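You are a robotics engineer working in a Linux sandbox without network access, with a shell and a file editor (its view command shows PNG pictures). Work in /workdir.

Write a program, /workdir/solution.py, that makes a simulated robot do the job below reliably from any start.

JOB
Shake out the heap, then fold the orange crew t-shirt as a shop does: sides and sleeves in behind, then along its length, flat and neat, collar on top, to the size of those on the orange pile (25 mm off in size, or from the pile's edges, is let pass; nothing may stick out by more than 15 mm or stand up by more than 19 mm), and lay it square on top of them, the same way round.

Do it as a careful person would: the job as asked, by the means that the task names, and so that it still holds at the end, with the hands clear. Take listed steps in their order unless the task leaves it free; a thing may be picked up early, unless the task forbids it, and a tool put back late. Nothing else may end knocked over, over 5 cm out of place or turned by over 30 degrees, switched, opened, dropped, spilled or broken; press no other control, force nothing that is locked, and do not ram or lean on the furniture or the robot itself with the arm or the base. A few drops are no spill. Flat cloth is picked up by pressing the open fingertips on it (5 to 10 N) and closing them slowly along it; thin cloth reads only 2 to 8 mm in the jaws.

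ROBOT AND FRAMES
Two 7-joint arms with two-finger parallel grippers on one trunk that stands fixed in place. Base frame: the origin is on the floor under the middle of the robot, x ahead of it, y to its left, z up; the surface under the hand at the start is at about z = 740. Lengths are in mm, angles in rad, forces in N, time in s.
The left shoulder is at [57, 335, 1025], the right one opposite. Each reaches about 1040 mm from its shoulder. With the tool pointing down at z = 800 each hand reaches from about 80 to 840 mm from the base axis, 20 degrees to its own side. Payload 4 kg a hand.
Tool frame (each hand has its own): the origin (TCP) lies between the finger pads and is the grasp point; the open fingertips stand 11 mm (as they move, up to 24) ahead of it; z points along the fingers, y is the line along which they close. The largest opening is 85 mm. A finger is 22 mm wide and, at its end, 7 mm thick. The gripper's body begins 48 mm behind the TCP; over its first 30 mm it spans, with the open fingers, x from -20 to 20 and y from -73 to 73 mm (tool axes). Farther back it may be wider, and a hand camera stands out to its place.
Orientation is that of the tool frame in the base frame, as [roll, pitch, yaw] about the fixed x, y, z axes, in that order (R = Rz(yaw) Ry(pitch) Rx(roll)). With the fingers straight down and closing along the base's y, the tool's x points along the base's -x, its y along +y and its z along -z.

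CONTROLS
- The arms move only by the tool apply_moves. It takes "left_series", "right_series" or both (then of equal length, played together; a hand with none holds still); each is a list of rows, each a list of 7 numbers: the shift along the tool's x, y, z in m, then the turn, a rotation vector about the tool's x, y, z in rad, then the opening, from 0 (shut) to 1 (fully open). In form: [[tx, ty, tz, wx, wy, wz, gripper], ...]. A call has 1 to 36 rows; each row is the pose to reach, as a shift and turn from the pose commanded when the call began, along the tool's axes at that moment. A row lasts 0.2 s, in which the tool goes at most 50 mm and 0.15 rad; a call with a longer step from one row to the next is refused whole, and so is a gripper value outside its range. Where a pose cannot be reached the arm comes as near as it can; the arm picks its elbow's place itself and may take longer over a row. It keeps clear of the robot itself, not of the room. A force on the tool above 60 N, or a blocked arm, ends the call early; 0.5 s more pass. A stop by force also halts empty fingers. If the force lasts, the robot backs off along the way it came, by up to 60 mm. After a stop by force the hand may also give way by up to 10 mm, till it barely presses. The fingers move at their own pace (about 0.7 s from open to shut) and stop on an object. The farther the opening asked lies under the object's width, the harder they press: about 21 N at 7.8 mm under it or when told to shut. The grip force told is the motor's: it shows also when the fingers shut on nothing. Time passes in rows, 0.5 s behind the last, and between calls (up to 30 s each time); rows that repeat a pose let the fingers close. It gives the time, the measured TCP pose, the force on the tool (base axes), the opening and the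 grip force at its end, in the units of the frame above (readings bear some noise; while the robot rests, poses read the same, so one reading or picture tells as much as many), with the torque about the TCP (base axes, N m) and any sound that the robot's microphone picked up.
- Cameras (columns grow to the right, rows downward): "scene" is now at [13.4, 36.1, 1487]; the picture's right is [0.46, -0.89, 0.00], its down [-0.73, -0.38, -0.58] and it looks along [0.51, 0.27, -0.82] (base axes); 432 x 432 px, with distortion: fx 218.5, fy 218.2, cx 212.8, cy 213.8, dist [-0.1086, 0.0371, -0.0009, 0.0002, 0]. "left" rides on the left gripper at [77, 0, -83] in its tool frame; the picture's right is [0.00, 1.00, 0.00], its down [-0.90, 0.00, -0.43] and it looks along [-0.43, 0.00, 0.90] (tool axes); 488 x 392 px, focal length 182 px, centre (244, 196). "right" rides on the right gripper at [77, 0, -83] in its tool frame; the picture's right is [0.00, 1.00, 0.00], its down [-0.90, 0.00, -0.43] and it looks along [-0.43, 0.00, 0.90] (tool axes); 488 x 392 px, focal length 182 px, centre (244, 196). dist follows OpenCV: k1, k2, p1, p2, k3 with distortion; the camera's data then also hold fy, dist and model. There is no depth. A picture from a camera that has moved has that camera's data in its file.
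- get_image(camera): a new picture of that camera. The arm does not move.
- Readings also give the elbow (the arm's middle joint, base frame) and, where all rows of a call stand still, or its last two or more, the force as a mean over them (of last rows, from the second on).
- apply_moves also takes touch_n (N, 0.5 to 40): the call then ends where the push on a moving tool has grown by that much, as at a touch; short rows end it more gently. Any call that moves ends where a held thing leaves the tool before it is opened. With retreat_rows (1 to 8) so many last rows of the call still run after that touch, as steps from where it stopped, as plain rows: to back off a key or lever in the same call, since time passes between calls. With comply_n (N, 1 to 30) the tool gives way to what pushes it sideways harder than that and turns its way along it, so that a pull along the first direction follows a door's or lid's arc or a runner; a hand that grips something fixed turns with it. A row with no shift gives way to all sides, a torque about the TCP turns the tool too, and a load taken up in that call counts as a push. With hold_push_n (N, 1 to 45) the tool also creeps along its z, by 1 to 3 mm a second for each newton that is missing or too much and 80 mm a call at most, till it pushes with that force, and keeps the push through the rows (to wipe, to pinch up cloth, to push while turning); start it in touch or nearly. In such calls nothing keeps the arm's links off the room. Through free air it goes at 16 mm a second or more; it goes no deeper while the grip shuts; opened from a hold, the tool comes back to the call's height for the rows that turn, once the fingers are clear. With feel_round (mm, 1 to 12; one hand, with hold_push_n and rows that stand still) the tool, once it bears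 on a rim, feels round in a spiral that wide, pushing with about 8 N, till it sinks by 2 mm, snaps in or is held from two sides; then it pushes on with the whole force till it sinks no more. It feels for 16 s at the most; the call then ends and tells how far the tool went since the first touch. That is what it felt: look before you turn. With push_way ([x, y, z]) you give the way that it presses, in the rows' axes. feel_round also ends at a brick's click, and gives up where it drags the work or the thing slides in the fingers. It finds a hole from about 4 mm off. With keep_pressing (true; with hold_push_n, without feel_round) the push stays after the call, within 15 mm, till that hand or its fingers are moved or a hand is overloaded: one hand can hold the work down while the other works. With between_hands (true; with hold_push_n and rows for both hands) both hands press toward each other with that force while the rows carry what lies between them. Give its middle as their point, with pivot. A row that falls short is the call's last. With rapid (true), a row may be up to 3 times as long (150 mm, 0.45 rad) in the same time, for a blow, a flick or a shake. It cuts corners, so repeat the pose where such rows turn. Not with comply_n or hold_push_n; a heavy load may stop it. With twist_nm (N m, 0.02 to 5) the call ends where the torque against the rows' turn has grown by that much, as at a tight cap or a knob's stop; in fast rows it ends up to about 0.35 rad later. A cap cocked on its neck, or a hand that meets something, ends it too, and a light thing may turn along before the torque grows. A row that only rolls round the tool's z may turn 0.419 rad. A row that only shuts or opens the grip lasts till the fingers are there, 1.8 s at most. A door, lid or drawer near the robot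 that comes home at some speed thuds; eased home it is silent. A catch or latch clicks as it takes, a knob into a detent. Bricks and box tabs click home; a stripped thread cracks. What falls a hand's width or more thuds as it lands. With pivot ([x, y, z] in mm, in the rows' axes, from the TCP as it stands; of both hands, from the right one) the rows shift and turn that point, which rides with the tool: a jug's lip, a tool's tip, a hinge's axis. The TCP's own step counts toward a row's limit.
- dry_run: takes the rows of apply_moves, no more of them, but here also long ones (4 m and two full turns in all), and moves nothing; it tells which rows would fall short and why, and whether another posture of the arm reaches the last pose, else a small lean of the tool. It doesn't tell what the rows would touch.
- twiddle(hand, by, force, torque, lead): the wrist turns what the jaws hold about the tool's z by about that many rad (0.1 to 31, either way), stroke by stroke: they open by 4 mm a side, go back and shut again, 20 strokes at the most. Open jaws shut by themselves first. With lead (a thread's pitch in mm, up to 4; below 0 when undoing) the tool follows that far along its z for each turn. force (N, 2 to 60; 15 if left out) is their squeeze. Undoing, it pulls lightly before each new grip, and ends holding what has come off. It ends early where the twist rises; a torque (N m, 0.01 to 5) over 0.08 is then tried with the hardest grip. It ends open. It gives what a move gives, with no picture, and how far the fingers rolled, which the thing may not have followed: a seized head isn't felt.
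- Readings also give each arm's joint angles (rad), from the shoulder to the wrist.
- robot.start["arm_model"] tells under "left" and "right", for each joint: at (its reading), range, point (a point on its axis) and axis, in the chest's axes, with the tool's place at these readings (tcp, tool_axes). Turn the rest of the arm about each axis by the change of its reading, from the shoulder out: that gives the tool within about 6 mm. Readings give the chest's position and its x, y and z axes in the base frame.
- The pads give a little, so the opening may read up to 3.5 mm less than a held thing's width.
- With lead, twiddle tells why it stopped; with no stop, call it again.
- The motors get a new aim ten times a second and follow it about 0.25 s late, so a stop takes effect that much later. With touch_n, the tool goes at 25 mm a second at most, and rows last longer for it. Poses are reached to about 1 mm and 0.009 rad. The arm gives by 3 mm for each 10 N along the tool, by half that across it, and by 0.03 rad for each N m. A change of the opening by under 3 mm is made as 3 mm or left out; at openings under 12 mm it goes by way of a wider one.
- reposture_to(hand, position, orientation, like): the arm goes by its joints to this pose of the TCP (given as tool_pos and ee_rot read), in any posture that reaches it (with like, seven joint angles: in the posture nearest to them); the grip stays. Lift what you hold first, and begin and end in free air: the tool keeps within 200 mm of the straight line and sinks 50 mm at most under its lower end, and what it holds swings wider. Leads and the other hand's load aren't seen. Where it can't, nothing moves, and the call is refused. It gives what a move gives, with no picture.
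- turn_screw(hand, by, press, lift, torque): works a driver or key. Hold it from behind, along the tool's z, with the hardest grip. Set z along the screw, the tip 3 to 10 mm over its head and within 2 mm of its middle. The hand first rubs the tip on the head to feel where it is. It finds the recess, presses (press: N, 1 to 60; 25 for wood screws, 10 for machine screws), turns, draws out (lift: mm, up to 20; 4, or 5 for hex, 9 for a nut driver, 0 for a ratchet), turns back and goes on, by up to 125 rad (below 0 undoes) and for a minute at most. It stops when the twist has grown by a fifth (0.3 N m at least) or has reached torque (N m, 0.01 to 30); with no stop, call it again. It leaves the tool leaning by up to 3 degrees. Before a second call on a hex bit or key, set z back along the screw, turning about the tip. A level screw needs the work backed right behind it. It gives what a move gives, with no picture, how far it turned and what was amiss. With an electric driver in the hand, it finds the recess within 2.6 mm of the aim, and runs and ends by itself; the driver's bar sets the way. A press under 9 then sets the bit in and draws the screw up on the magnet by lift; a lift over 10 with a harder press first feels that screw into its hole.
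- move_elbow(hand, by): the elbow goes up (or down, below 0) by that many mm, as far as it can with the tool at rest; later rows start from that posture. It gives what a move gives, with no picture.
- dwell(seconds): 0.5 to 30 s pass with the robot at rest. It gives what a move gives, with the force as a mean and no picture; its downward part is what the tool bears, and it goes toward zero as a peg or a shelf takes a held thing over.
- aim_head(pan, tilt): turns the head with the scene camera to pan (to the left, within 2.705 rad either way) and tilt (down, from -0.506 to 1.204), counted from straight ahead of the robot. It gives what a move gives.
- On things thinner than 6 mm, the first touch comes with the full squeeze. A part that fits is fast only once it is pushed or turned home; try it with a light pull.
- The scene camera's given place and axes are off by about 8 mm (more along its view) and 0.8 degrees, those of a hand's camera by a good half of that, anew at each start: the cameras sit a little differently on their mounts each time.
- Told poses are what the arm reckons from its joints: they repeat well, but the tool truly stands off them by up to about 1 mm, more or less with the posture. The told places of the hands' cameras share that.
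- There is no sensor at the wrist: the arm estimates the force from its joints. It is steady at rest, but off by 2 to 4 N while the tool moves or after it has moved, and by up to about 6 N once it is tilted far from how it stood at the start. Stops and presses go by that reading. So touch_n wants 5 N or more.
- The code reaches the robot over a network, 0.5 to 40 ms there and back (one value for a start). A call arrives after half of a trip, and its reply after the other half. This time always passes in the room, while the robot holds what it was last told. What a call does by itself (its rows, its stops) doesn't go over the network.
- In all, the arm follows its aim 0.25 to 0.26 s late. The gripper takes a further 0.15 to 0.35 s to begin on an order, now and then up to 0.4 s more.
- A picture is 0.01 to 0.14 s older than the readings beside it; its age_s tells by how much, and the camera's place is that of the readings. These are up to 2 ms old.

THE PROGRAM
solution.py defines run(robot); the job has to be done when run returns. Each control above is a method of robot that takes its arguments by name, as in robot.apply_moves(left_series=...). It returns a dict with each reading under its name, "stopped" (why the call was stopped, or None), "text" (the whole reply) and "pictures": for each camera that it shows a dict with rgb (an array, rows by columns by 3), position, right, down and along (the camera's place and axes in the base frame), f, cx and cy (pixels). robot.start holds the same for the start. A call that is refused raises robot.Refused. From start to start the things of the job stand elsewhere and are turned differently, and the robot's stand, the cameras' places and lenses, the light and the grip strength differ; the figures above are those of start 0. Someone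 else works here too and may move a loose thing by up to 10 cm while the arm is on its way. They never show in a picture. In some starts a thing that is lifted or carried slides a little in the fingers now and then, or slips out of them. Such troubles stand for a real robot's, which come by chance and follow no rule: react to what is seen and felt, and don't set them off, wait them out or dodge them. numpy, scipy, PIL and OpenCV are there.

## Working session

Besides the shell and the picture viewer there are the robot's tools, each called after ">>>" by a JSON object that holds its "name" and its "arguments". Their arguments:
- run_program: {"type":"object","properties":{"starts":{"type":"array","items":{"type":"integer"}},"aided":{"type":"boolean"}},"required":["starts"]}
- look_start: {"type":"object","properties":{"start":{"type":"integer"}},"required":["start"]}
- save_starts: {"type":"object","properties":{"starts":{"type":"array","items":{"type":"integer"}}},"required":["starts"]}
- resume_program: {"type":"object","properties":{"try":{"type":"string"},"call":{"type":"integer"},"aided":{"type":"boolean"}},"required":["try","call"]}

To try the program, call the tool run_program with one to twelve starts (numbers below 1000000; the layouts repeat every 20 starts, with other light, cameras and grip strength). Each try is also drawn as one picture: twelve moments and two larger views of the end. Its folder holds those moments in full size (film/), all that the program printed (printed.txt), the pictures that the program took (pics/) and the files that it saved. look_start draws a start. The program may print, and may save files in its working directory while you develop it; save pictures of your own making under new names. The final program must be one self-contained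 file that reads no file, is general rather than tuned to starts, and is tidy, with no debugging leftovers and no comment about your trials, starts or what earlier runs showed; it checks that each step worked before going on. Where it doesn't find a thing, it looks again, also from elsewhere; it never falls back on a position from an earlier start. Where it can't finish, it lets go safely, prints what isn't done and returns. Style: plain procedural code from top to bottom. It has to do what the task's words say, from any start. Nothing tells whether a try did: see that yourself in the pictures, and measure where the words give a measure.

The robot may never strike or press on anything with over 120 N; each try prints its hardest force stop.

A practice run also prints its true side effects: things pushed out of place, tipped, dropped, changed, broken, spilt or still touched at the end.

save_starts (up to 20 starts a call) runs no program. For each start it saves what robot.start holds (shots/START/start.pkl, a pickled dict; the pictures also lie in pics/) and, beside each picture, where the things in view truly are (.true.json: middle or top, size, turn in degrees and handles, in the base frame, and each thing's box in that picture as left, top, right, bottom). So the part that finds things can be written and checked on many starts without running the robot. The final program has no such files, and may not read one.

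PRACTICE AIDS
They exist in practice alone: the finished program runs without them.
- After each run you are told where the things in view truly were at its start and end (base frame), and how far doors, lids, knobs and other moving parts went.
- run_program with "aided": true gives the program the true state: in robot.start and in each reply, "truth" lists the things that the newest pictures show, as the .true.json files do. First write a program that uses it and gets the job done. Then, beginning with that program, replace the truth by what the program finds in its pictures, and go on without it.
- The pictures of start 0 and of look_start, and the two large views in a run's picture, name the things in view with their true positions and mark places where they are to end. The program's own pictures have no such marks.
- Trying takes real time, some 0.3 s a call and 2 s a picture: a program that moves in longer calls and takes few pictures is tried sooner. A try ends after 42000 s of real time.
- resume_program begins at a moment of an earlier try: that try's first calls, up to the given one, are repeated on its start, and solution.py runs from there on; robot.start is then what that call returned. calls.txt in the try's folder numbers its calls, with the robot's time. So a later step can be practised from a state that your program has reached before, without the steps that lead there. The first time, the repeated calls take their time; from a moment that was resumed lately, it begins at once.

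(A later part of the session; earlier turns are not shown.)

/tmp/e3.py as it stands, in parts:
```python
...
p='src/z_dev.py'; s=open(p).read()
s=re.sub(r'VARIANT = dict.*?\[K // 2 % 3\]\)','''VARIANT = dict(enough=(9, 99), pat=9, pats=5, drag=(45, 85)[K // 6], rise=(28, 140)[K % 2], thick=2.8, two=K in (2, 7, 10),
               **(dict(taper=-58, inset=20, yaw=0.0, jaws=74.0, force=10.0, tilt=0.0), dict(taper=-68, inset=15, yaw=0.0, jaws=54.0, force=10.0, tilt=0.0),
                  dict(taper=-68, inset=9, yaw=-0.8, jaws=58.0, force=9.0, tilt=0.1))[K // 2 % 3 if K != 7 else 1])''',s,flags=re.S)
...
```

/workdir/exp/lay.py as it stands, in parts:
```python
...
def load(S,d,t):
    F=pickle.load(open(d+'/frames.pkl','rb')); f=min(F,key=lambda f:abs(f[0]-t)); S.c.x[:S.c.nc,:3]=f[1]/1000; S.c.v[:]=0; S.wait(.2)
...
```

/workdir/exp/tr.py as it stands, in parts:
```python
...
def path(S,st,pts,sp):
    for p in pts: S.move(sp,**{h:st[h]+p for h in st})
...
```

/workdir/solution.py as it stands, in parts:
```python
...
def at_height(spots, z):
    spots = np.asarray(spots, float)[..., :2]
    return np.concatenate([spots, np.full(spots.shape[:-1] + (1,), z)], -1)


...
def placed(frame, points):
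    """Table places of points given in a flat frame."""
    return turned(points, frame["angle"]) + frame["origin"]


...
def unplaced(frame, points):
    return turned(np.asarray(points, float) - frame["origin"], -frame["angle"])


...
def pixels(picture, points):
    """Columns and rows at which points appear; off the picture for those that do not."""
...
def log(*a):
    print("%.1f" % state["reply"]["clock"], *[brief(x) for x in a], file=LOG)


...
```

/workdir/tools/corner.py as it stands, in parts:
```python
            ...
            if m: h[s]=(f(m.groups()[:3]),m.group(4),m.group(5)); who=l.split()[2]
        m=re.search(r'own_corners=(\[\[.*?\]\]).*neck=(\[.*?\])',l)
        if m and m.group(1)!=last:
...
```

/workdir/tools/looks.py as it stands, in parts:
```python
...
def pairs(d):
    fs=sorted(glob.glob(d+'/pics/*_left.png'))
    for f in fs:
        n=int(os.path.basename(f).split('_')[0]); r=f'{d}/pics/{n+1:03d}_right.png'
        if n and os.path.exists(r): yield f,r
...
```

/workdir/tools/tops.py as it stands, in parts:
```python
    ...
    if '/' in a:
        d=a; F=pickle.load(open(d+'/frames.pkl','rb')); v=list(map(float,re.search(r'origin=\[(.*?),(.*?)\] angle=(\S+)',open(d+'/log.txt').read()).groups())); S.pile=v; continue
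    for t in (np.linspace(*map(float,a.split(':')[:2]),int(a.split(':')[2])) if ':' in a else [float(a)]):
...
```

View /workdir/view/s1.png

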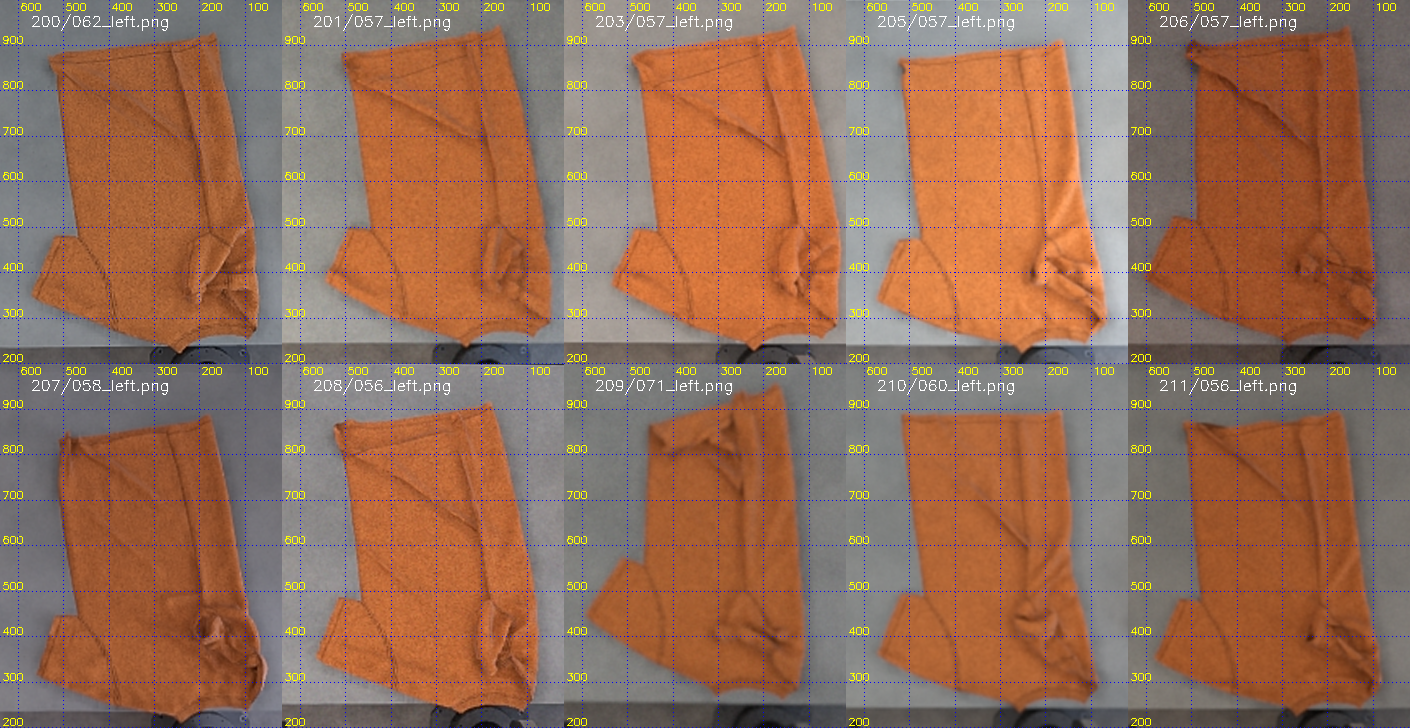

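View /workdir/view/s2.png

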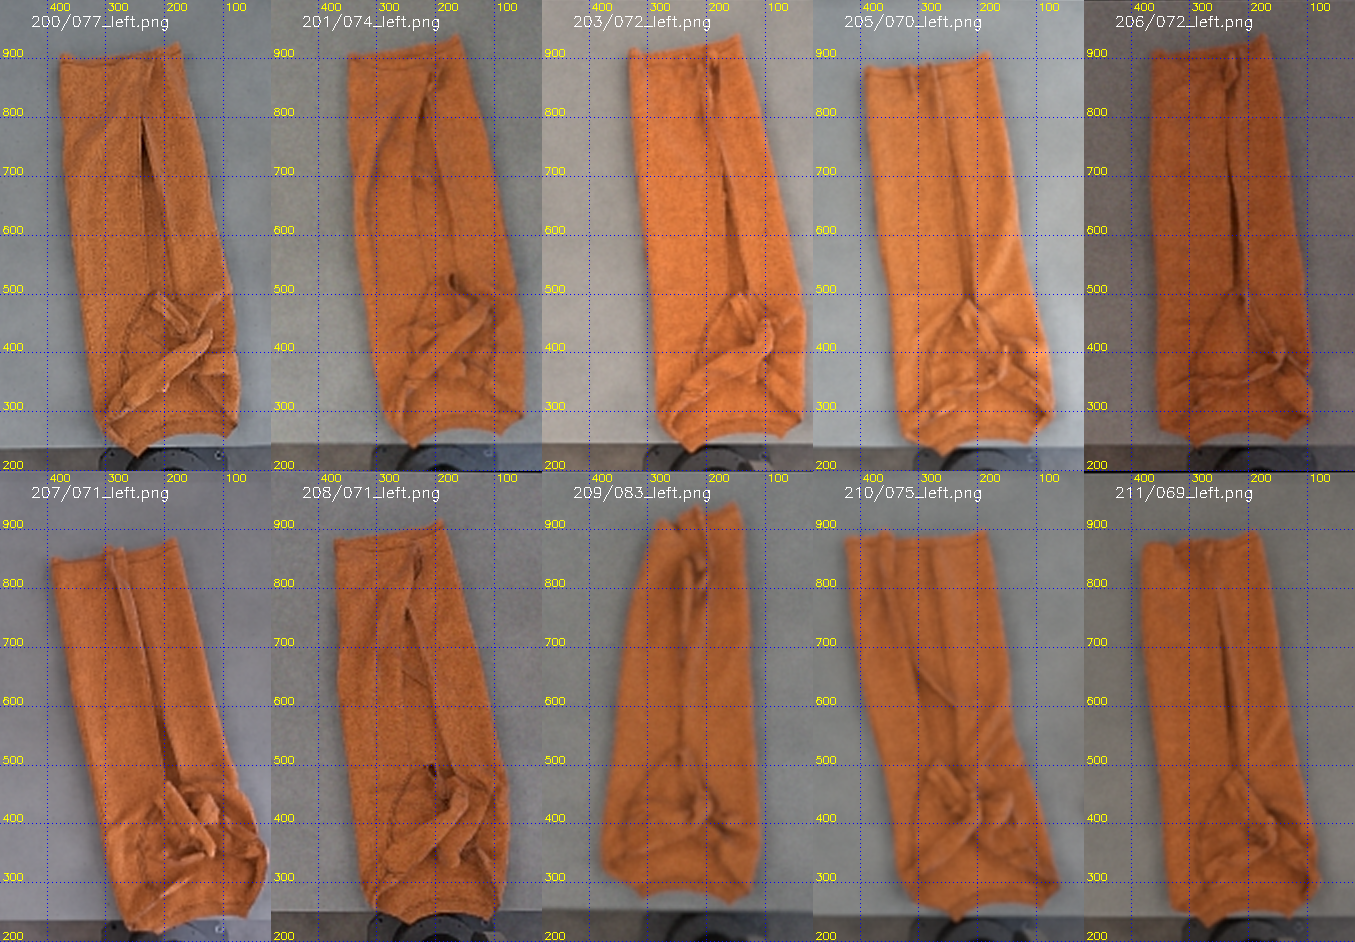

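```bash
cd /workdir; cat tools/flaps.py; python3 tools/flaps.py runs/01[567]_start* 2>&1 | cut -c1-200; for n in 202 204 209; do echo == $n; awk '/ crease /{f=1} f' runs/017_start$n/log.txt | awk '/ sleeve |SETBACK/{print; exit} {print}' | sed -E 's/q\[[^]]*\]//g; s/\| r .*t[0-9]+$//' | cut -c1-260 | grep -v faint; done
```

```text
import re,glob,sys
for d in sys.argv[1:]:
    try: L=open(d+'/log.txt').read().split('\n')
    except: continue
    for i,l in enumerate(L):
        if ' flap ' in l:
            out=[d[5:],l.split(' flap ')[1]]
            k=i+1
            while k<len(L) and 'swing_over' not in L[k] and 'SETBACK' not in L[k]:
                if ' pinch ' in L[k]: out.append('||')
                if 'press_and_shut' in L[k]:
                    m=re.search(r'\| l \[.*?,(\d+)\] F\[.*?, .*?, (-?\d+)\] w([\d.]+)',L[k])
                    out.append('z%s F%s w%s'%m.groups() if m else '?')
                k+=1
            f=[x for x in L[k:] if ' follow ' in x][:1]
            w=[re.search(r' w([\d.]+)',x).group(1) for x in L[k:k+12] if 'swing_over' in x]
            h=[j for j,x in enumerate(L) if ' hem ' in x]
            hw=[re.findall(r' w([\d.]+)',x) for x in L[h[0]:h[0]+9] if 'press_and' in x][2:] if h else ''
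            print(*out, '=>', w, f[0].split(' follow ')[1] if f else '', 'hem', hw)
015_start172 233 496 || z772 F2 w24.8 z771 F1 w2.8 z796 F-1 w2.0 => ['2.0', '2.0', '2.0', '2.0'] [-4.46,-3.67,-0.63] 27 34 142 hem 
015_start173 220 474 || z771 F1 w24.8 z770 F0 w1.8 z796 F1 w1.8 || z770 F1 w30.4 z770 F1 w2.4 z795 F-2 w2.4 => ['2.4', '2.4', '2.4'] [-0.82,-6.69,-0.57] 23 39 142 hem 
015_start174 218 479 || z772 F-1 w24.8 z771 F0 w2.4 z796 F-2 w2.4 => ['2.1', '2.1'] [-1.68,-2.87,-0.34] 30 36 153 hem 
015_start176 213 498 || z770 F-1 w24.9 z770 F2 w2.8 z795 F-2 w2.8 => ['2.8', '2.8', '2.8'] [-2.40,-5.40,-0.52] 40 46 146 hem 
015_start177 213 482 || z772 F2 w25.5 z772 F2 w2.3 z797 F-1 w2.3 => ['2.3', '2.3', '2.3'] [-3.82,-7.82,-0.86] 32 47 137 hem 
015_start178 208 467 || z772 F1 w25.6 z772 F1 w0.0 z796 F0 w0.0 || z772 F0 w30.8 z771 F0 w0.0 z796 F0 w0.0 || z771 F0 w36.8 z770 F1 w2.8 z795 F-1 w2.8 => ['2.8', '2.8'] [1.78,-12,-0.38] 21 48 144 hem 
015_start179 206 466 || z771 F0 w25.2 z770 F2 w4.8 z794 F2 w4.8 || z771 F1 w24.8 z771 F1 w5.6 z795 F0 w5.6 || z771 F1 w24.8 z771 F2 w5.2 z796 F0 w5.2 => ['4.8', '4.8', '4.8'] [-0.84,-10,-0.74] 35 49 1
015_start180 214 495 || z772 F1 w25.0 z772 F1 w2.0 z797 F0 w2.0 => ['2.0', '2.0', '2.0'] [-0.94,-7.62,-0.48] 33 43 143 hem 
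015_start182 201 463 || z773 F0 w24.8 z772 F1 w2.8 z797 F0 w0.0 || z772 F0 w30.8 z771 F0 w0.0 z796 F-1 w0.0 || z772 F1 w37.1 z771 F1 w2.4 z796 F0 w2.1 => ['2.1', '2.1', '2.1'] [0.99,-10,-0.64] 24 49 1
015_start183 216 494 || z771 F0 w24.6 z770 F2 w2.0 z795 F-2 w2.0 => ['2.0', '2.0', '2.0'] [-1.50,-7.42,-0.47] 40 49 145 hem 
016_start184 214 479 || z771 F0 w25.2 z770 F1 w3.9 z794 F0 w3.9 => ['3.6', '3.6'] [-3.12,-7.26,-0.64] 38 48 143 hem [['3.9', '6.8']]
016_start185 226 479 || z771 F2 w25.2 z771 F-1 w0.0 z796 F-3 w0.0 || z771 F0 w30.9 z769 F0 w2.4 z794 F-2 w2.4 => ['2.4', '2.4', '2.4'] [-3.60,-2.89,-0.70] 24 34 142 hem [['2.1', '4.5']]
016_start186 223 494 || z772 F0 w25.2 z772 F0 w0.0 z797 F0 w0.0 || z772 F2 w30.8 z771 F2 w1.6 z797 F2 w1.6 || z770 F0 w37.6 z770 F0 w2.8 z796 F0 w2.4 => ['2.4', '2.0', '2.0'] [-3.88,-2.63,-0.19] 20 31
016_start187 224 475 || z772 F1 w24.7 z771 F1 w0.0 z797 F0 w0.0 || z772 F0 w30.8 z771 F0 w4.2 z795 F0 w3.0 => ['3.0', '3.0', '3.0'] [-0.61,-5.93,-0.47] 23 40 140 hem [['6.8', '3.4']]
016_start188 218 491 || z773 F1 w25.2 z772 F1 w2.1 z797 F-1 w2.1 => ['2.1', '2.1', '2.1'] [-0.08,-6.75,-0.55] 31 44 143 hem [['2.3', '6.3']]
016_start189 230 489 || z772 F2 w24.7 z771 F2 w2.4 z796 F0 w2.4 => ['2.4', '2.4', '2.4'] [-2.80,-5.15,-0.36] 29 35 140 hem [['3.1', '4.8']]
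016_start190 234 488 || z772 F1 w24.8 z771 F2 w2.1 z796 F1 w2.1 => ['2.1', '2.1', '2.1'] [-0.81,-3.71,-0.35] 28 36 141 hem [['2.3', '4.4']]
016_start191 226 480 || z772 F-1 w25.3 z770 F-1 w2.3 z795 F-1 w2.3 => ['2.3', '2.3'] [-1.11,-3.30,-0.46] 29 37 144 hem [['2.3', '4.8']]
016_start195 217 491 || z769 F2 w25.5 z770 F1 w0.0 z795 F-1 w0.0 || z770 F2 w30.8 z769 F2 w4.9 z794 F0 w3.8 => ['3.5', '3.5'] [-0.50,-9,-0.54] 31 47 146 hem [['3.8', '8.0']]
016_start196 207 466 || z772 F0 w25.2 z771 F0 w1.1 z796 F-1 w1.1 || z772 F0 w30.5 z772 F0 w2.8 z796 F-1 w2.8 => ['2.8', '2.8'] [-0.56,-10,-0.71] 28 46 141 hem [['3.9', '3.9']]
016_start197 207 483 || z770 F0 w24.8 z769 F3 w3.6 z794 F-1 w3.6 => ['3.6', '3.6'] [-1.05,-7.84,-0.53] 36 47 143 hem [['3.6', '5.6'], ['3.6', '5.3']]
016_start198 211 476 || z771 F1 w24.8 z771 F3 w1.4 z795 F2 w1.4 || z771 F0 w31.0 z770 F5 w4.0 z795 F1 w4.0 || z771 F-1 w24.8 z770 F1 w3.2 z795 F1 w3.2 => ['3.2', '3.2', '3.2'] [-0.55,-9,-0.50] 27 49 1
017_start200 216 496 || z771 F1 w25.2 z770 F2 w2.4 z795 F-1 w2.4 => ['2.4', '2.4', '2.4'] [-1.28,-3.45,-0.45] 36 46 146 hem [['6.0']]
017_start201 215 491 || z771 F0 w25.5 z771 F0 w2.4 z795 F-1 w2.4 => ['2.4', '2.4'] [-0.54,-7.89,-0.34] 37 49 145 hem [['3.6']]
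017_start202 212 487 || z772 F0 w25.2 z771 F0 w1.5 z796 F-1 w1.5 || z771 F2 w30.5 z771 F1 w4.5 z796 F-1 w4.5 || z772 F0 w25.2 z771 F0 w5.2 z796 F-2 w5.2 => ['4.8'] [0.00,0.00,0.00] 0.00 49 141 hem 
017_start203 210 482 || z771 F1 w25.2 z771 F1 w1.9 z795 F-1 w1.9 => ['1.9', '1.9'] [-1.13,-6.89,-0.34] 37 50 144 hem [['3.3']]
017_start204 241 459 || z771 F-1 w24.9 z770 F-1 w0.0 z795 F-1 w0.0 || z771 F-1 w30.8 z770 F1 w0.0 z794 F-2 w0.0 || z770 F-1 w36.9 z768 F0 w3.2 z793 F-2 w3.2 => ['2.9'] [0.00,0.00,0.00] 0.00 45 130 hem
017_start205 238 474 || z771 F1 w24.7 z770 F1 w3.0 z795 F-3 w3.0 => ['3.0', '3.0'] [-2.17,-2.50,-0.43] 30 44 142 hem [['9.9']]
017_start206 229 497 || z772 F0 w24.9 z771 F-1 w2.0 z797 F-2 w2.0 => ['2.0', '2.0', '2.0'] [-0.74,-1.66,-0.32] 30 34 149 hem [['1.7', '1.7']]
017_start207 227 453 || z770 F-1 w24.8 z770 F-2 w2.2 z795 F-2 w2.2 => ['2.2', '2.2', '2.2'] [-2.79,-5.94,-0.83] 25 45 136 hem [['7.2']]
017_start208 214 493 || z771 F1 w25.2 z770 F2 w2.1 z794 F1 w2.1 => ['2.1', '2.1'] [-0.89,-2.89,-0.19] 30 44 146 hem [['1.6'], ['71.2', '85.3']]
017_start209 225 480 || z771 F0 w24.8 z770 F1 w4.8 z794 F0 w4.4 || z771 F1 w24.4 z770 F0 w6.4 z796 F1 w6.4 || z770 F1 w25.2 z771 F1 w4.0 z796 F0 w4.0 => ['4.0', '4.0', '4.0'] [-3.38,-2.19,-0.33] 19 32
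017_start210 237 485 || z772 F1 w25.1 z771 F1 w0.0 z796 F-1 w0.0 || z771 F1 w30.8 z771 F2 w3.5 z796 F1 w3.5 => ['3.5', '3.5', '3.5'] [-5.39,-3.58,-0.65] 23 39 136 hem [['3.2']]
017_start211 233 485 || z772 F0 w25.2 z772 F1 w2.4 z797 F-1 w2.4 => ['2.4', '2.4', '2.4'] [-3.82,-3.50,-0.54] 31 39 140 hem [['5.2', '4.9']]
== 202
56.9 crease [-0.92,251] 24 [-217,593]
56.9 flap 212 487
56.9 pinch {left=[423,397]} 25 0
60.6   . press_and_shut<pinch 9 | l [424,396,772] F[0, -1, 0] w25.2 lag1   t3488
61.6   . press_and_shut<pinch 2 | l [424,396,771] F[0, -1, 0] w1.5 lag1   t3538
62.9   . press_and_shut<pinch 4 | l [424,397,796] F[-1, -1, -1] w1.5 lag1   t3623
63.6   . spread_out<pinch 1 | l [424,397,775] F[-2, -1, -1] w1.5 lag1   t3671
65.1   . spread_out<pinch 3 | l [424,397,813] F[0, 0, 0] w24.5 lag2   t3767
65.1 pinch {left=[430,392]} 25 1
66.5   . press_and_shut<pinch 4 | l [431,392,771] F[1, -1, 2] w30.5 lag1   t3850
67.9   . press_and_shut<pinch 2 | l [431,392,771] F[0, -1, 1] w4.5 lag1   t3950
69.2   . press_and_shut<pinch 4 | l [430,392,796] F[-1, -2, -1] w4.5 lag1   t4032
69.9   . spread_out<pinch 1 | l [431,392,775] F[0, -2, 1] w4.5 lag1   t4080
71.6   . spread_out<pinch 3 | l [431,392,813] F[0, -2, -2] w25.2 lag1   t4183
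71.6 pinch {left=[423,397]} 25 0
73.0   . press_and_shut<pinch 4 | l [424,397,772] F[-1, 0, 0] w25.2 lag1   t4255
74.4   . press_and_shut<pinch 2 | l [425,397,771] F[0, -1, 0] w5.2 lag1   t4343
75.7   . press_and_shut<pinch 4 | l [424,397,796] F[1, 0, -2] w5.2 lag1   t4427
79.2   . swing_over<open_flap 14 | l [908,102,808] F[-5, -4, -1] w4.8 lag3   t4636
79.2   pic scene {centre=[624,169,763] corners=[[384,114,742],[395,-63,802],[938,88,789],[845,501,752]] top_z=843 own_corners=[[845,501,752],[934,104,793],[371,-36,797],[610,354,745]] lies_open=0.51 neck=[453,164,742]}
79.2 follow [0.00,0.00,0.00] 0.00 49 141
79.2 SETBACK the shirt did not open flat
== 204
56.5 crease [-0.82,216] 13 [-237,597]
56.5 flap 241 459
56.5 pinch {left=[446,457]} 25 0
59.7   . press_and_shut<pinch 9 | l [447,457,771] F[2, 0, -1] w24.9 lag1   t3426
61.1   . press_and_shut<pinch 2 | l [447,458,770] F[2, 2, -1] w0.0 lag1   t3504
62.4   . press_and_shut<pinch 4 | l [447,458,795] F[4, 1, -1] w0.0 lag1   t3579
62.4 pinch {left=[453,452]} 25 1
63.7   . press_and_shut<pinch 4 | l [453,453,771] F[0, -1, -1] w30.8 lag1   t3657
65.2   . press_and_shut<pinch 2 | l [454,454,770] F[0, 0, 1] w0.0 lag1   t3743
67.2   . press_and_shut<pinch 4 | l [453,452,794] F[2, 0, -2] w0.0 lag1   t3860
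67.2 pinch {left=[459,448]} 25 2
68.6   . press_and_shut<pinch 4 | l [460,448,770] F[3, 0, -1] w36.9 lag1   t3942
70.0   . press_and_shut<pinch 2 | l [460,448,768] F[1, 1, 0] w3.2 lag1   t4031
71.3   . press_and_shut<pinch 4 | l [459,448,793] F[0, 2, -2] w3.2 lag1   t4121
74.7   . swing_over<open_flap 14 | l [931,167,811] F[-1, -1, 1] w2.9 lag4   t4373
74.7   pic scene {centre=[715,160,762] corners=[[397,-24,812],[433,-59,816],[1004,172,773],[891,479,742]] top_z=830 own_corners=[[891,479,742],[721,302,741],[411,-33,801],[900,268,745]] lies_open=0.38 neck=[637,160,761]}
74.7 follow [0.00,0.00,0.00] 0.00 45 130
74.7 SETBACK the shirt did not open flat
== 209
57.8 crease [-1.08,297] 30 [-301,560]
57.8 flap 225 480
57.8 pinch {left=[472,470]} 25 0
60.7   . press_and_shut<pinch 9 | l [473,470,771] F[0, 1, 0] w24.8 lag1   t3122
62.1   . press_and_shut<pinch 2 | l [473,470,770] F[0, 0, 1] w4.8 lag1   t3221
64.2   . press_and_shut<pinch 4 | l [472,470,794] F[-1, -1, 0] w4.4 lag1   t3352
64.9   . spread_out<pinch 1 | l [472,470,773] F[-2, -1, 0] w4.4 lag1   t3394
66.6   . spread_out<pinch 3 | l [472,470,812] F[0, -2, 1] w24.4 lag1   t3488
66.6 pinch {left=[472,470]} 25 -1
67.9   . press_and_shut<pinch 4 | l [472,470,771] F[0, 0, 1] w24.4 lag1   t3567
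68.8   . press_and_shut<pinch 2 | l [472,470,770] F[0, -1, 0] w6.4 lag1   t3628
70.2   . press_and_shut<pinch 4 | l [472,470,796] F[0, 0, 1] w6.4 lag1   t3714
70.9   . spread_out<pinch 1 | l [472,470,774] F[0, 0, 2] w6.4 lag1   t3760
72.4   . spread_out<pinch 3 | l [472,470,812] F[0, 1, 1] w25.2 lag1   t3856
72.4 pinch {left=[472,470]} 25 -2
73.8   . press_and_shut<pinch 4 | l [472,470,770] F[0, 1, 1] w25.2 lag1   t3948
75.3   . press_and_shut<pinch 2 | l [472,470,771] F[-1, 0, 1] w4.0 lag1   t4051
76.6   . press_and_shut<pinch 4 | l [472,470,796] F[-1, 0, 0] w4.0 lag1   t4135
80.7   . swing_over<open_flap 14 | l [902,95,807] F[-2, 0, 0] w4.0 lag1   t4366
80.7   pic scene {centre=[564,240,751] corners=[[348,491,741],[367,-49,788],[923,86,778],[831,466,757]] top_z=822 own_corners=[[770,427,746],[912,106,777],[393,-61,803],[404,580,747]] lies_open=0.82 neck=[271,232,742]}
80.7 follow [-3.38,-2.19,-0.33] 19 32 149
80.7 sleeve -301 560 [-301,497]
```

```bash
cd /workdir; python3 tools/stage.py s0 4 "look<shake" left 0 200 1000 0 660 1.7 746 runs/017_start{202,204,209,210,201,203,208,206}
```

```text
(no output)
```

View /workdir/view/s0.png

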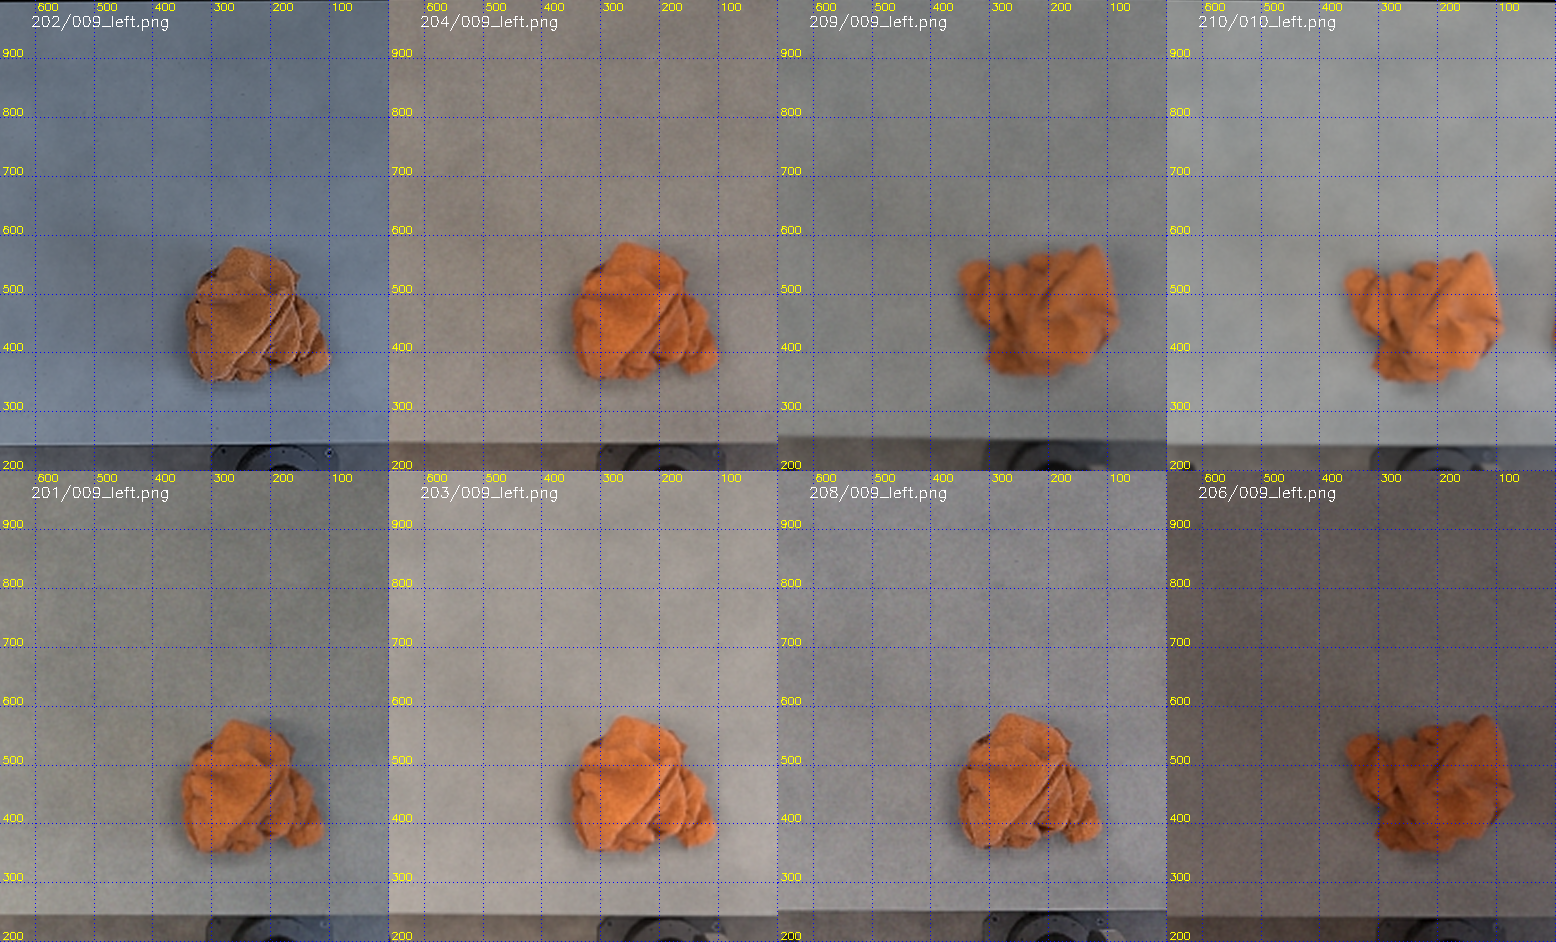

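```bash
cd /workdir; cat tools/stage.py; cat > tools/flapv.py <<'EOF'
"""flapv.py NAME DIRS: the diagonal lay in the pattern's frame, zoomed on the flap's corner, with pinch spots (blue) and the true corner (green)"""
import sys,re,glob,json,os,cv2,numpy as np
os.makedirs('/tmp/w1',exist_ok=True); ds=[os.path.abspath(d) for d in sys.argv[2:]]; os.chdir('/tmp/w1'); sys.path[:0]=['/workdir']
import solution as S
ims=[]
for d in ds:
    L=open(d+'/log.txt').read().split('\n')
    i=[k for k,l in enumerate(L) if ' flap ' in l]
    if not i: continue
    i=i[0]
    k=max(j for j in range(i) if ' pic left' in L[j]); n=sum(' pic left' in l for l in L[:k])
    f=[x for x in sorted(glob.glob(d+'/pics/*_left.png')) if not x.endswith('/000_left.png')][n]
    c=json.load(open(f[:-4]+'.json')); c={a:(np.array(b,float) if isinstance(b,list) else b) for a,b in c.items()}
    m=re.search(r'origin=\[(.*?),(.*?)\] angle=(\S+)',[l for l in L[:i] if ' FIT ' in l][-1]); fit={'origin':np.array([float(m[1]),float(m[2])]),'angle':float(m[3])}
    r=float(os.environ.get('RES',0.9)); a0,a1,u0,u1=map(float,os.environ.get('BOX','20,300,330,600').split(','))
    P=np.stack(np.meshgrid(np.arange(a0,a1,r),np.arange(u1,u0,-r)),-1)
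    im=cv2.remap(cv2.imread(f),*S.pixels(c,S.at_height(S.placed(fit,P),748)),cv2.INTER_CUBIC)
    g=im[...,2].astype(np.float32); med=np.median(g); im=cv2.cvtColor(np.clip(128+(g/med-1)*500,0,255).astype(np.uint8),cv2.COLOR_GRAY2BGR)
    px=lambda p:(int((p[0]-a0)/r),int((u1-p[1])/r))
    st,ed=map(float,L[i].split()[2:4]); cv2.drawMarker(im,px((st,ed)),(0,0,255),cv2.MARKER_CROSS,14,1)
    for l in L[i:]:
        if 'swing_over' in l or 'SETBACK' in l: break
        m=re.search(r' pinch \{left=\[(.*?),(.*?)\]',l)
        if m: cv2.circle(im,px(S.unplaced(fit,[float(m[1]),float(m[2])])),3,(255,0,0),1)
    m=re.search(r'own_corners=(\[\[.*?\]\])',L[k]); t=''
    if m:
        q=S.unplaced(fit,np.array(eval(m[1]))[:2,:2]); q=q[np.argmax(q[:,1])]; cv2.circle(im,px(q),4,(0,255,0),2); t='true %d,%d'%tuple(q)
    cv2.putText(im,'%s %d,%d %s'%(d[-3:],st,ed,t),(3,14),0,0.45,(0,255,255),1); ims.append(im); print(d[-3:],st,ed,t)
N=int(os.environ.get('N',4)); ims+=[0*ims[0]]*(-len(ims)%N)
cv2.imwrite('/workdir/view/%s.png'%sys.argv[1],np.vstack([np.hstack(ims[k:k+N]) for k in range(0,len(ims),N)]))
EOF
RES=0.75 python3 tools/flapv.py fv runs/017_start*
```

```text
"""stage.py NAME COLS N x0 x1 y0 y1 res DIR... : ortho crop of the N-th left picture after the first diagonal look"""
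import sys,glob,re,os; sys.path[:0]=['/workdir/tools']
import numpy as np, cv2, vz
def pics(d):
    """pictures in order with the log line before and after"""
    L=open(d+'/log.txt').read().split('\n'); fs=sorted(glob.glob(d+'/pics/*.png'))[3:]; out=[]; k=0
    for i,l in enumerate(L):
        if re.match(r'[\d.]+   pic ',l) and k<len(fs):
            who=[x for x in L[:i] if '   . ' in x][-1].split()[2]
            out.append((fs[k],who,l)); k+=1
    return out
if __name__=='__main__':
    n,c,who,cam,idx=sys.argv[1],int(sys.argv[2]),sys.argv[3],sys.argv[4],int(sys.argv[5]); x0,x1,y0,y1,res,z=map(float,sys.argv[6:12]); ims=[]
    for d in sys.argv[12:]:
        if not os.path.exists(d+'/film.png'): continue
        f=[f for f,w,l in pics(d) if re.search(who,w) and f.endswith(cam+'.png')]
        if not -len(f)<=idx<len(f): continue
        f=f[idx]; im=vz.ortho(vz.load(f),z,x0,x1,y0,y1,res,True).copy()
        cv2.putText(im,f.split('start')[-1].replace('/pics',''),(30,26),0,.5,(255,255,255)); ims.append(im)
    while len(ims)%c: ims.append(ims[0]*0)
    vz.save(np.vstack([np.hstack(ims[i:i+c]) for i in range(0,len(ims),c)]),n)
200 216.0 496.0 true 208,484
201 215.0 491.0 true 224,492
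202 212.0 487.0 true 230,486
203 210.0 482.0 true 217,487
204 241.0 459.0 true 130,281
205 238.0 474.0 true 244,467
206 229.0 497.0 true 232,499
207 227.0 453.0 true 240,433
208 214.0 493.0 true 226,499
209 225.0 480.0 true 219,489
210 237.0 485.0 true 243,484
211 233.0 485.0 true 233,482
```

View /workdir/view/fv.png

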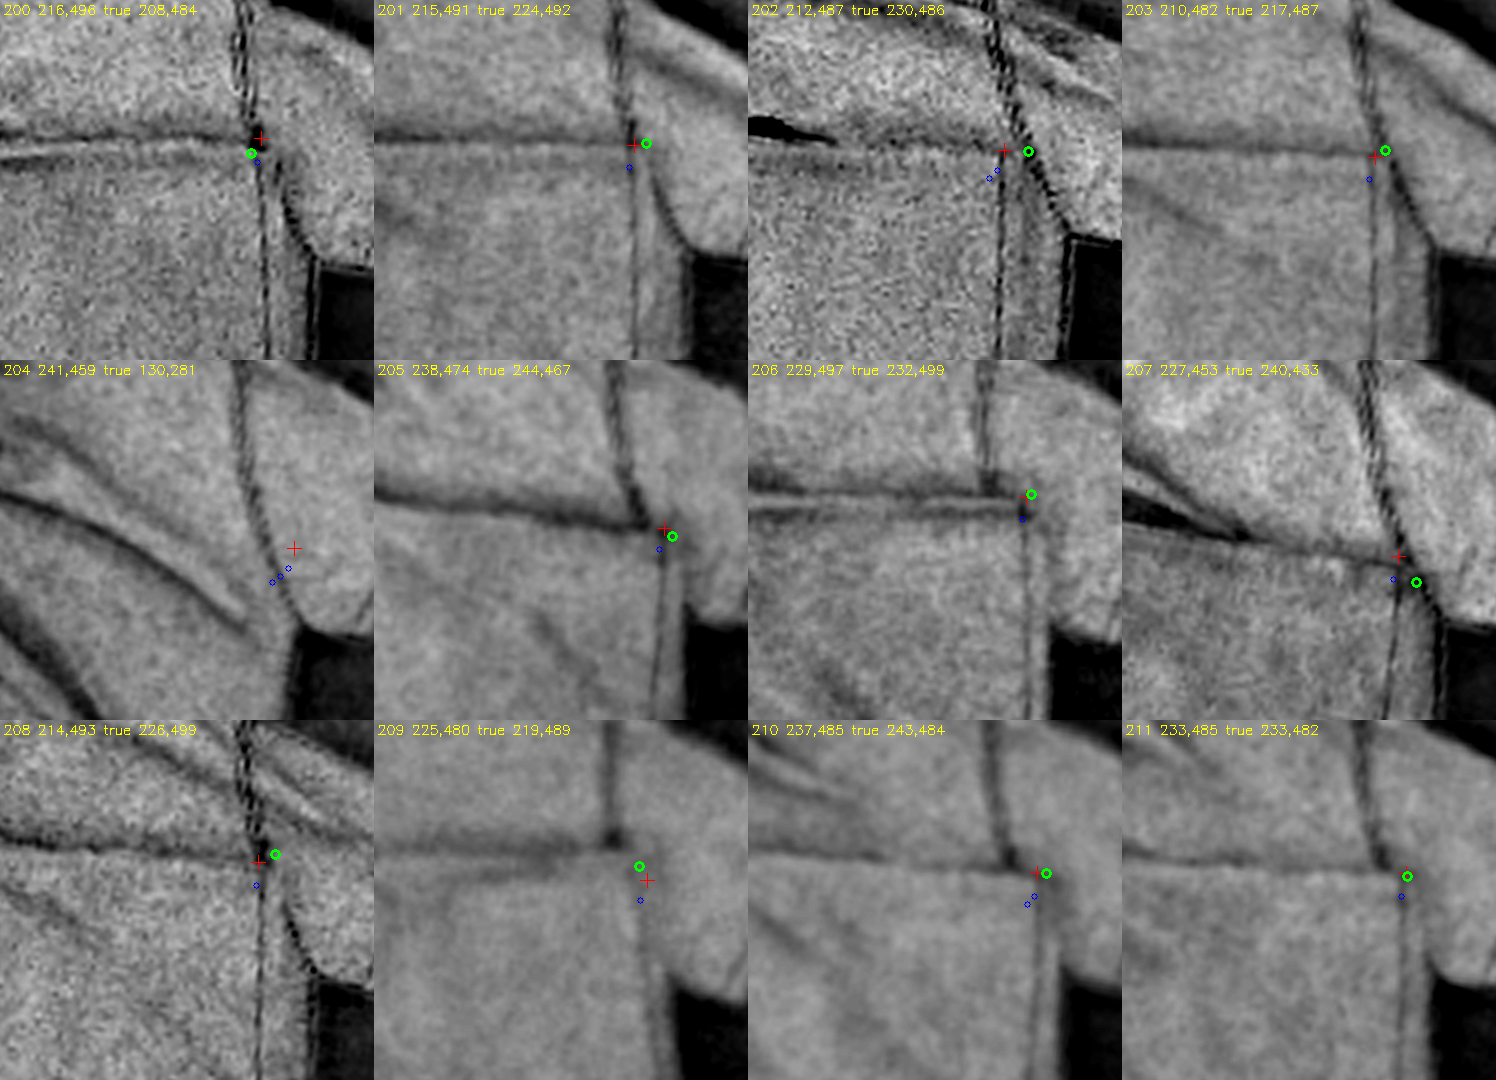

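```bash
cd /workdir; for d in runs/01[1-7]_start*; do n=$(grep -c " depth " $d/log.txt); if [ "$n" -gt 1 ]; then echo "== $d"; grep -E " (depth|FIT|SETBACK|flap|hang|END) " $d/log.txt | sed -E 's/origin=[^ ]* //; s/face=.*//' | cut -c1-90 | tr '\n' ';' | cut -c1-1200; echo; fi; done; echo; grep -h "left the tool" runs/01[1-7]_start*/log.txt | wc -l; grep "left the tool" runs/01[1-7]_start*/log.txt | grep " \. " | sed -E 's/q\[[^]]*\]//g; s/F\[[^]]*\]//g; s/; the commanded.*//; s/runs.//; s/.log.txt//; s/the held thing left the tool//' | cut -c1-200
```

```text
== runs/012_start139
8.4 FIT {score=346 angle=2.21 ink=0.00 ;19.6 hang right 605;40.6 depth 426;52.7 FIT {score=1174 angle=1.72 ink=0.00 ;52.7 flap 205 465;56.1 SETBACK a move was refused: the controller broke the call off; the robot may have mov;72.2 FIT {score=1254 angle=1.72 ink=0.00 ;95.0 hang right 673;113.0 depth 350;126.4 FIT {score=474 angle=3.02 ink=0.00 ;

== runs/012_start142
8.9 FIT {score=350 angle=2.21 ink=0.00 ;22.8 hang right 609;41.1 depth 430;55.0 FIT {score=1220 angle=1.74 ink=0.00 ;55.0 flap 206 470;66.3 FIT {score=1220 angle=1.77 ink=0.00 ;66.3 SETBACK the shirt did not open flat;72.2 FIT {score=397 angle=-2.71 ink=0.00 ;90.7 hang right 509;113.1 hang left 740;130.4 depth 334;141.7 FIT {score=404 angle=1.22 ink=0.00 ;

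== runs/013_start157
8.1 FIT {score=339 angle=2.20 ink=0.00 ;21.6 hang right 625;41.6 depth 450;55.1 FIT {score=1194 angle=1.73 ink=0.00 ;55.1 flap 206 470;77.6 SETBACK the shirt did not open flat;86.3 hang right 705;104.5 depth 406;117.0 FIT {score=994 angle=1.72 ink=0.00 ;

== runs/014_start165
10.6 FIT {score=383 angle=-0.87 ink=0.00 ;23.3 hang right 740;42.3 depth 450;54.9 FIT {score=1134 angle=1.71 ink=0.00 ;61.2 hang right 740;82.8 depth 482;97.0 FIT {score=1072 angle=1.73 ink=0.00 ;

== runs/014_start167
10.8 FIT {score=381 angle=-0.87 ink=0.00 ;26.7 hang right 740;46.6 depth 446;59.1 FIT {score=1353 angle=1.67 ink=0.00 ;59.1 flap 224 482;72.1 SETBACK a move was stopped: stopped in row 8 (left hand): the held thing left the too;79.9 hang right 740;100.0 depth 454;114.2 FIT {score=1278 angle=1.66 ink=0.00 ;114.2 flap 223 485;131.9 FIT {score=1278 angle=1.65 ink=0.00 ;214.6 END 8 [18,31,21,17];

== runs/014_start169
8.7 FIT {score=385 angle=-0.87 ink=0.00 ;22.1 hang right 740;42.2 depth 430;55.3 FIT {score=1334 angle=1.68 ink=0.00 ;55.3 flap 231 485;70.1 SETBACK a move was stopped: stopped in row 9 (left hand): the held thing left the too;78.1 hang right 740;98.8 depth 466;112.4 FIT {score=1169 angle=1.71 ink=0.00 ;112.4 flap 232 472;136.7 FIT {score=1169 angle=1.70 ink=0.00 ;229.4 END 10 [16,53,31,33];

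== runs/014_start170
10.2 FIT {score=381 angle=-0.87 ink=0.00 ;21.9 hang right 740;40.9 depth 426;53.5 FIT {score=1181 angle=1.58 ink=0.00 ;60.4 hang right 740;82.8 depth 446;96.9 FIT {score=1089 angle=1.63 ink=0.00 ;96.9 flap 198 467;123.2 FIT {score=1089 angle=1.62 ink=0.00 ;166.4 SETBACK a hand could not get to its place;


9
014_start167:72.1   . swing_over<open_flap 14 | l [713,228,1032]  w0.0 lag308  stopped in row 8 (left hand): 
014_start169:70.1   . swing_over<open_flap 15 | l [727,216,1019]  w0.4 lag287  stopped in row 9 (left hand): 
014_start171:97.2   . press_and_shut<pinch 2 | l [848,375,771]  w3.4 lag6  | r [850,177,766]  w3.0 lag3  stopped in row 2 (left hand): 
016_start186:116.1   . swing_over<fold_over 8 | l [452,338,832]  w0.0 lag149  | r [442,145,832]  w2.4 lag158  stopped in row 3 (left hand): 
016_start197:99.2   . press_and_shut<pinch 2 | l [895,354,769]  w3.6 lag4  | r [916,165,765]  w5.6 lag4  stopped in row 2 (left hand): 
```

```bash
cd /workdir; python3 tools/flaps.py runs/01[2-4]_start* 2>&1 | sed -E 's/z7[0-9]+ F-?[0-9]+ w[0-9.]+ z(7[0-9]+) F(-?[0-9]+) w[0-9.]+ z7[0-9]+ F-?[0-9]+ /z\1 /g; s/hem.*//' | cut -c1-170;  python3 tools/stage.py s0 4 "look<shake" left 1 200 1000 -100 660 1.9 746 runs/017_start{202,204,209,210}
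```

```text
012_start136 204 458 || z770 F1 w32.4 z794 F-2 w4.0 => ['3.6']  
012_start139 205 465 || z767 F6 w32.4 => []  
012_start142 206 470 || z769 F0 w31.9 z792 F-2 w4.0 => ['3.5']  
012_start146 237 483 || z769 F0 w32.4 z792 F0 w3.9 => ['3.9', '3.9', '3.9']  
012_start147 224 485 || z769 F4 w32.4 z793 F2 w2.4 => ['2.4']  
013_start148 220 482 || z770 w4.0 || z770 w2.3 => ['2.3', '2.3'] [-6.61,-4.73,-0.62] 18 40 142 
013_start149 216 470 || z771 w3.9 || z771 w4.3 || z772 w3.5 => ['3.5', '3.5', '3.5'] [-0.69,-5.81,0.03] 19 34 141 
013_start151 216 470 || z770 w4.0 || z770 w3.2 => ['2.9', '2.9', '2.9'] [-0.22,-3.33,-0.16] 18 36 145 
013_start152 219 466 || z770 w2.4 => ['2.4', '2.4', '2.4'] [2.25,-3.68,-0.37] 26 37 140 
013_start153 225 477 || z770 w3.9 || z770 w2.1 => ['2.1', '2.1', '2.1'] [-1.20,-0.71,-0.22] 34 39 144 
013_start154 234 493 || z770 w4.0 || z771 w4.4 || z771 w4.8 => ['4.4', '4.4', '4.4'] [-1.70,-4.08,-0.58] 23 37 142 
013_start155 210 475 || z771 w2.3 => ['2.3', '2.3'] [-1.57,-9,-0.70] 32 47 145 
013_start156 208 472 || z771 w2.9 => ['2.9', '2.9'] [0.56,-8,-0.48] 30 45 143 
013_start157 206 470 || z770 w4.9 || z770 w5.9 || z771 w5.2 => ['4.9'] [0.00,0.00,0.00] 0.00 44 138 
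013_start158 207 473 || z770 w2.9 => ['2.9', '2.9', '2.9'] [-1.90,-6.15,-0.69] 34 44 137 
013_start159 211 491 || z770 w2.8 => ['2.8', '2.8', '2.8'] [-1.66,-10,-0.56] 29 45 146 
014_start160 203 469 || z771 w3.5 => ['2.9', '2.9', '2.9'] [0.18,-9,-0.48] 27 44 140 
014_start161 204 471 || z772 w0.0 || z772 w2.7 => ['2.4', '2.4', '2.4'] [0.78,-10,-0.78] 37 50 138 
014_start162 210 479 || z772 w3.2 => ['3.2', '3.2'] [-6.15,-6.30,-0.71] 39 45 139 
014_start163 213 498 || z771 w2.9 => ['2.9', '2.9'] [-2.47,-9,-0.78] 33 45 144 
014_start164 219 497 || z771 w2.7 => ['2.7', '2.7', '2.7'] [-0.90,-9,-0.48] 29 44 143 
014_start166 227 480 || z772 w2.0 => ['2.0', '2.0', '2.0'] [-3.06,-5.72,-0.52] 26 37 140 
014_start167 224 482 || z773 w0.0 || z772 w1.5 => ['0.0'] [-1.56,-1.41,-0.25] 31 35 141 
014_start167 223 485 || z772 w2.4 => ['2.0', '2.0'] [-1.56,-1.41,-0.25] 31 35 141 
014_start168 216 485 || z772 w2.4 => ['1.9', '1.9', '1.9'] [-0.44,-3.22,-0.51] 42 47 145 
014_start169 231 485 || z771 w5.2 || z772 w1.5 => ['0.4'] [-1.93,-1.97,-0.47] 33 41 142 
014_start169 232 472 || z772 w0.0 || z771 w2.8 => ['2.8', '2.4', '2.4'] [-1.93,-1.97,-0.47] 33 41 142 
014_start170 198 467 || z772 w0.0 || z771 w2.4 => ['2.4', '2.4', '2.4'] [0.66,-3.72,0.16] 16 36 139 
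014_start171 226 480 || z774 w1.9 => ['1.9', '1.9', '1.9'] [-1.83,-2.52,-0.49] 33 41 142 
```

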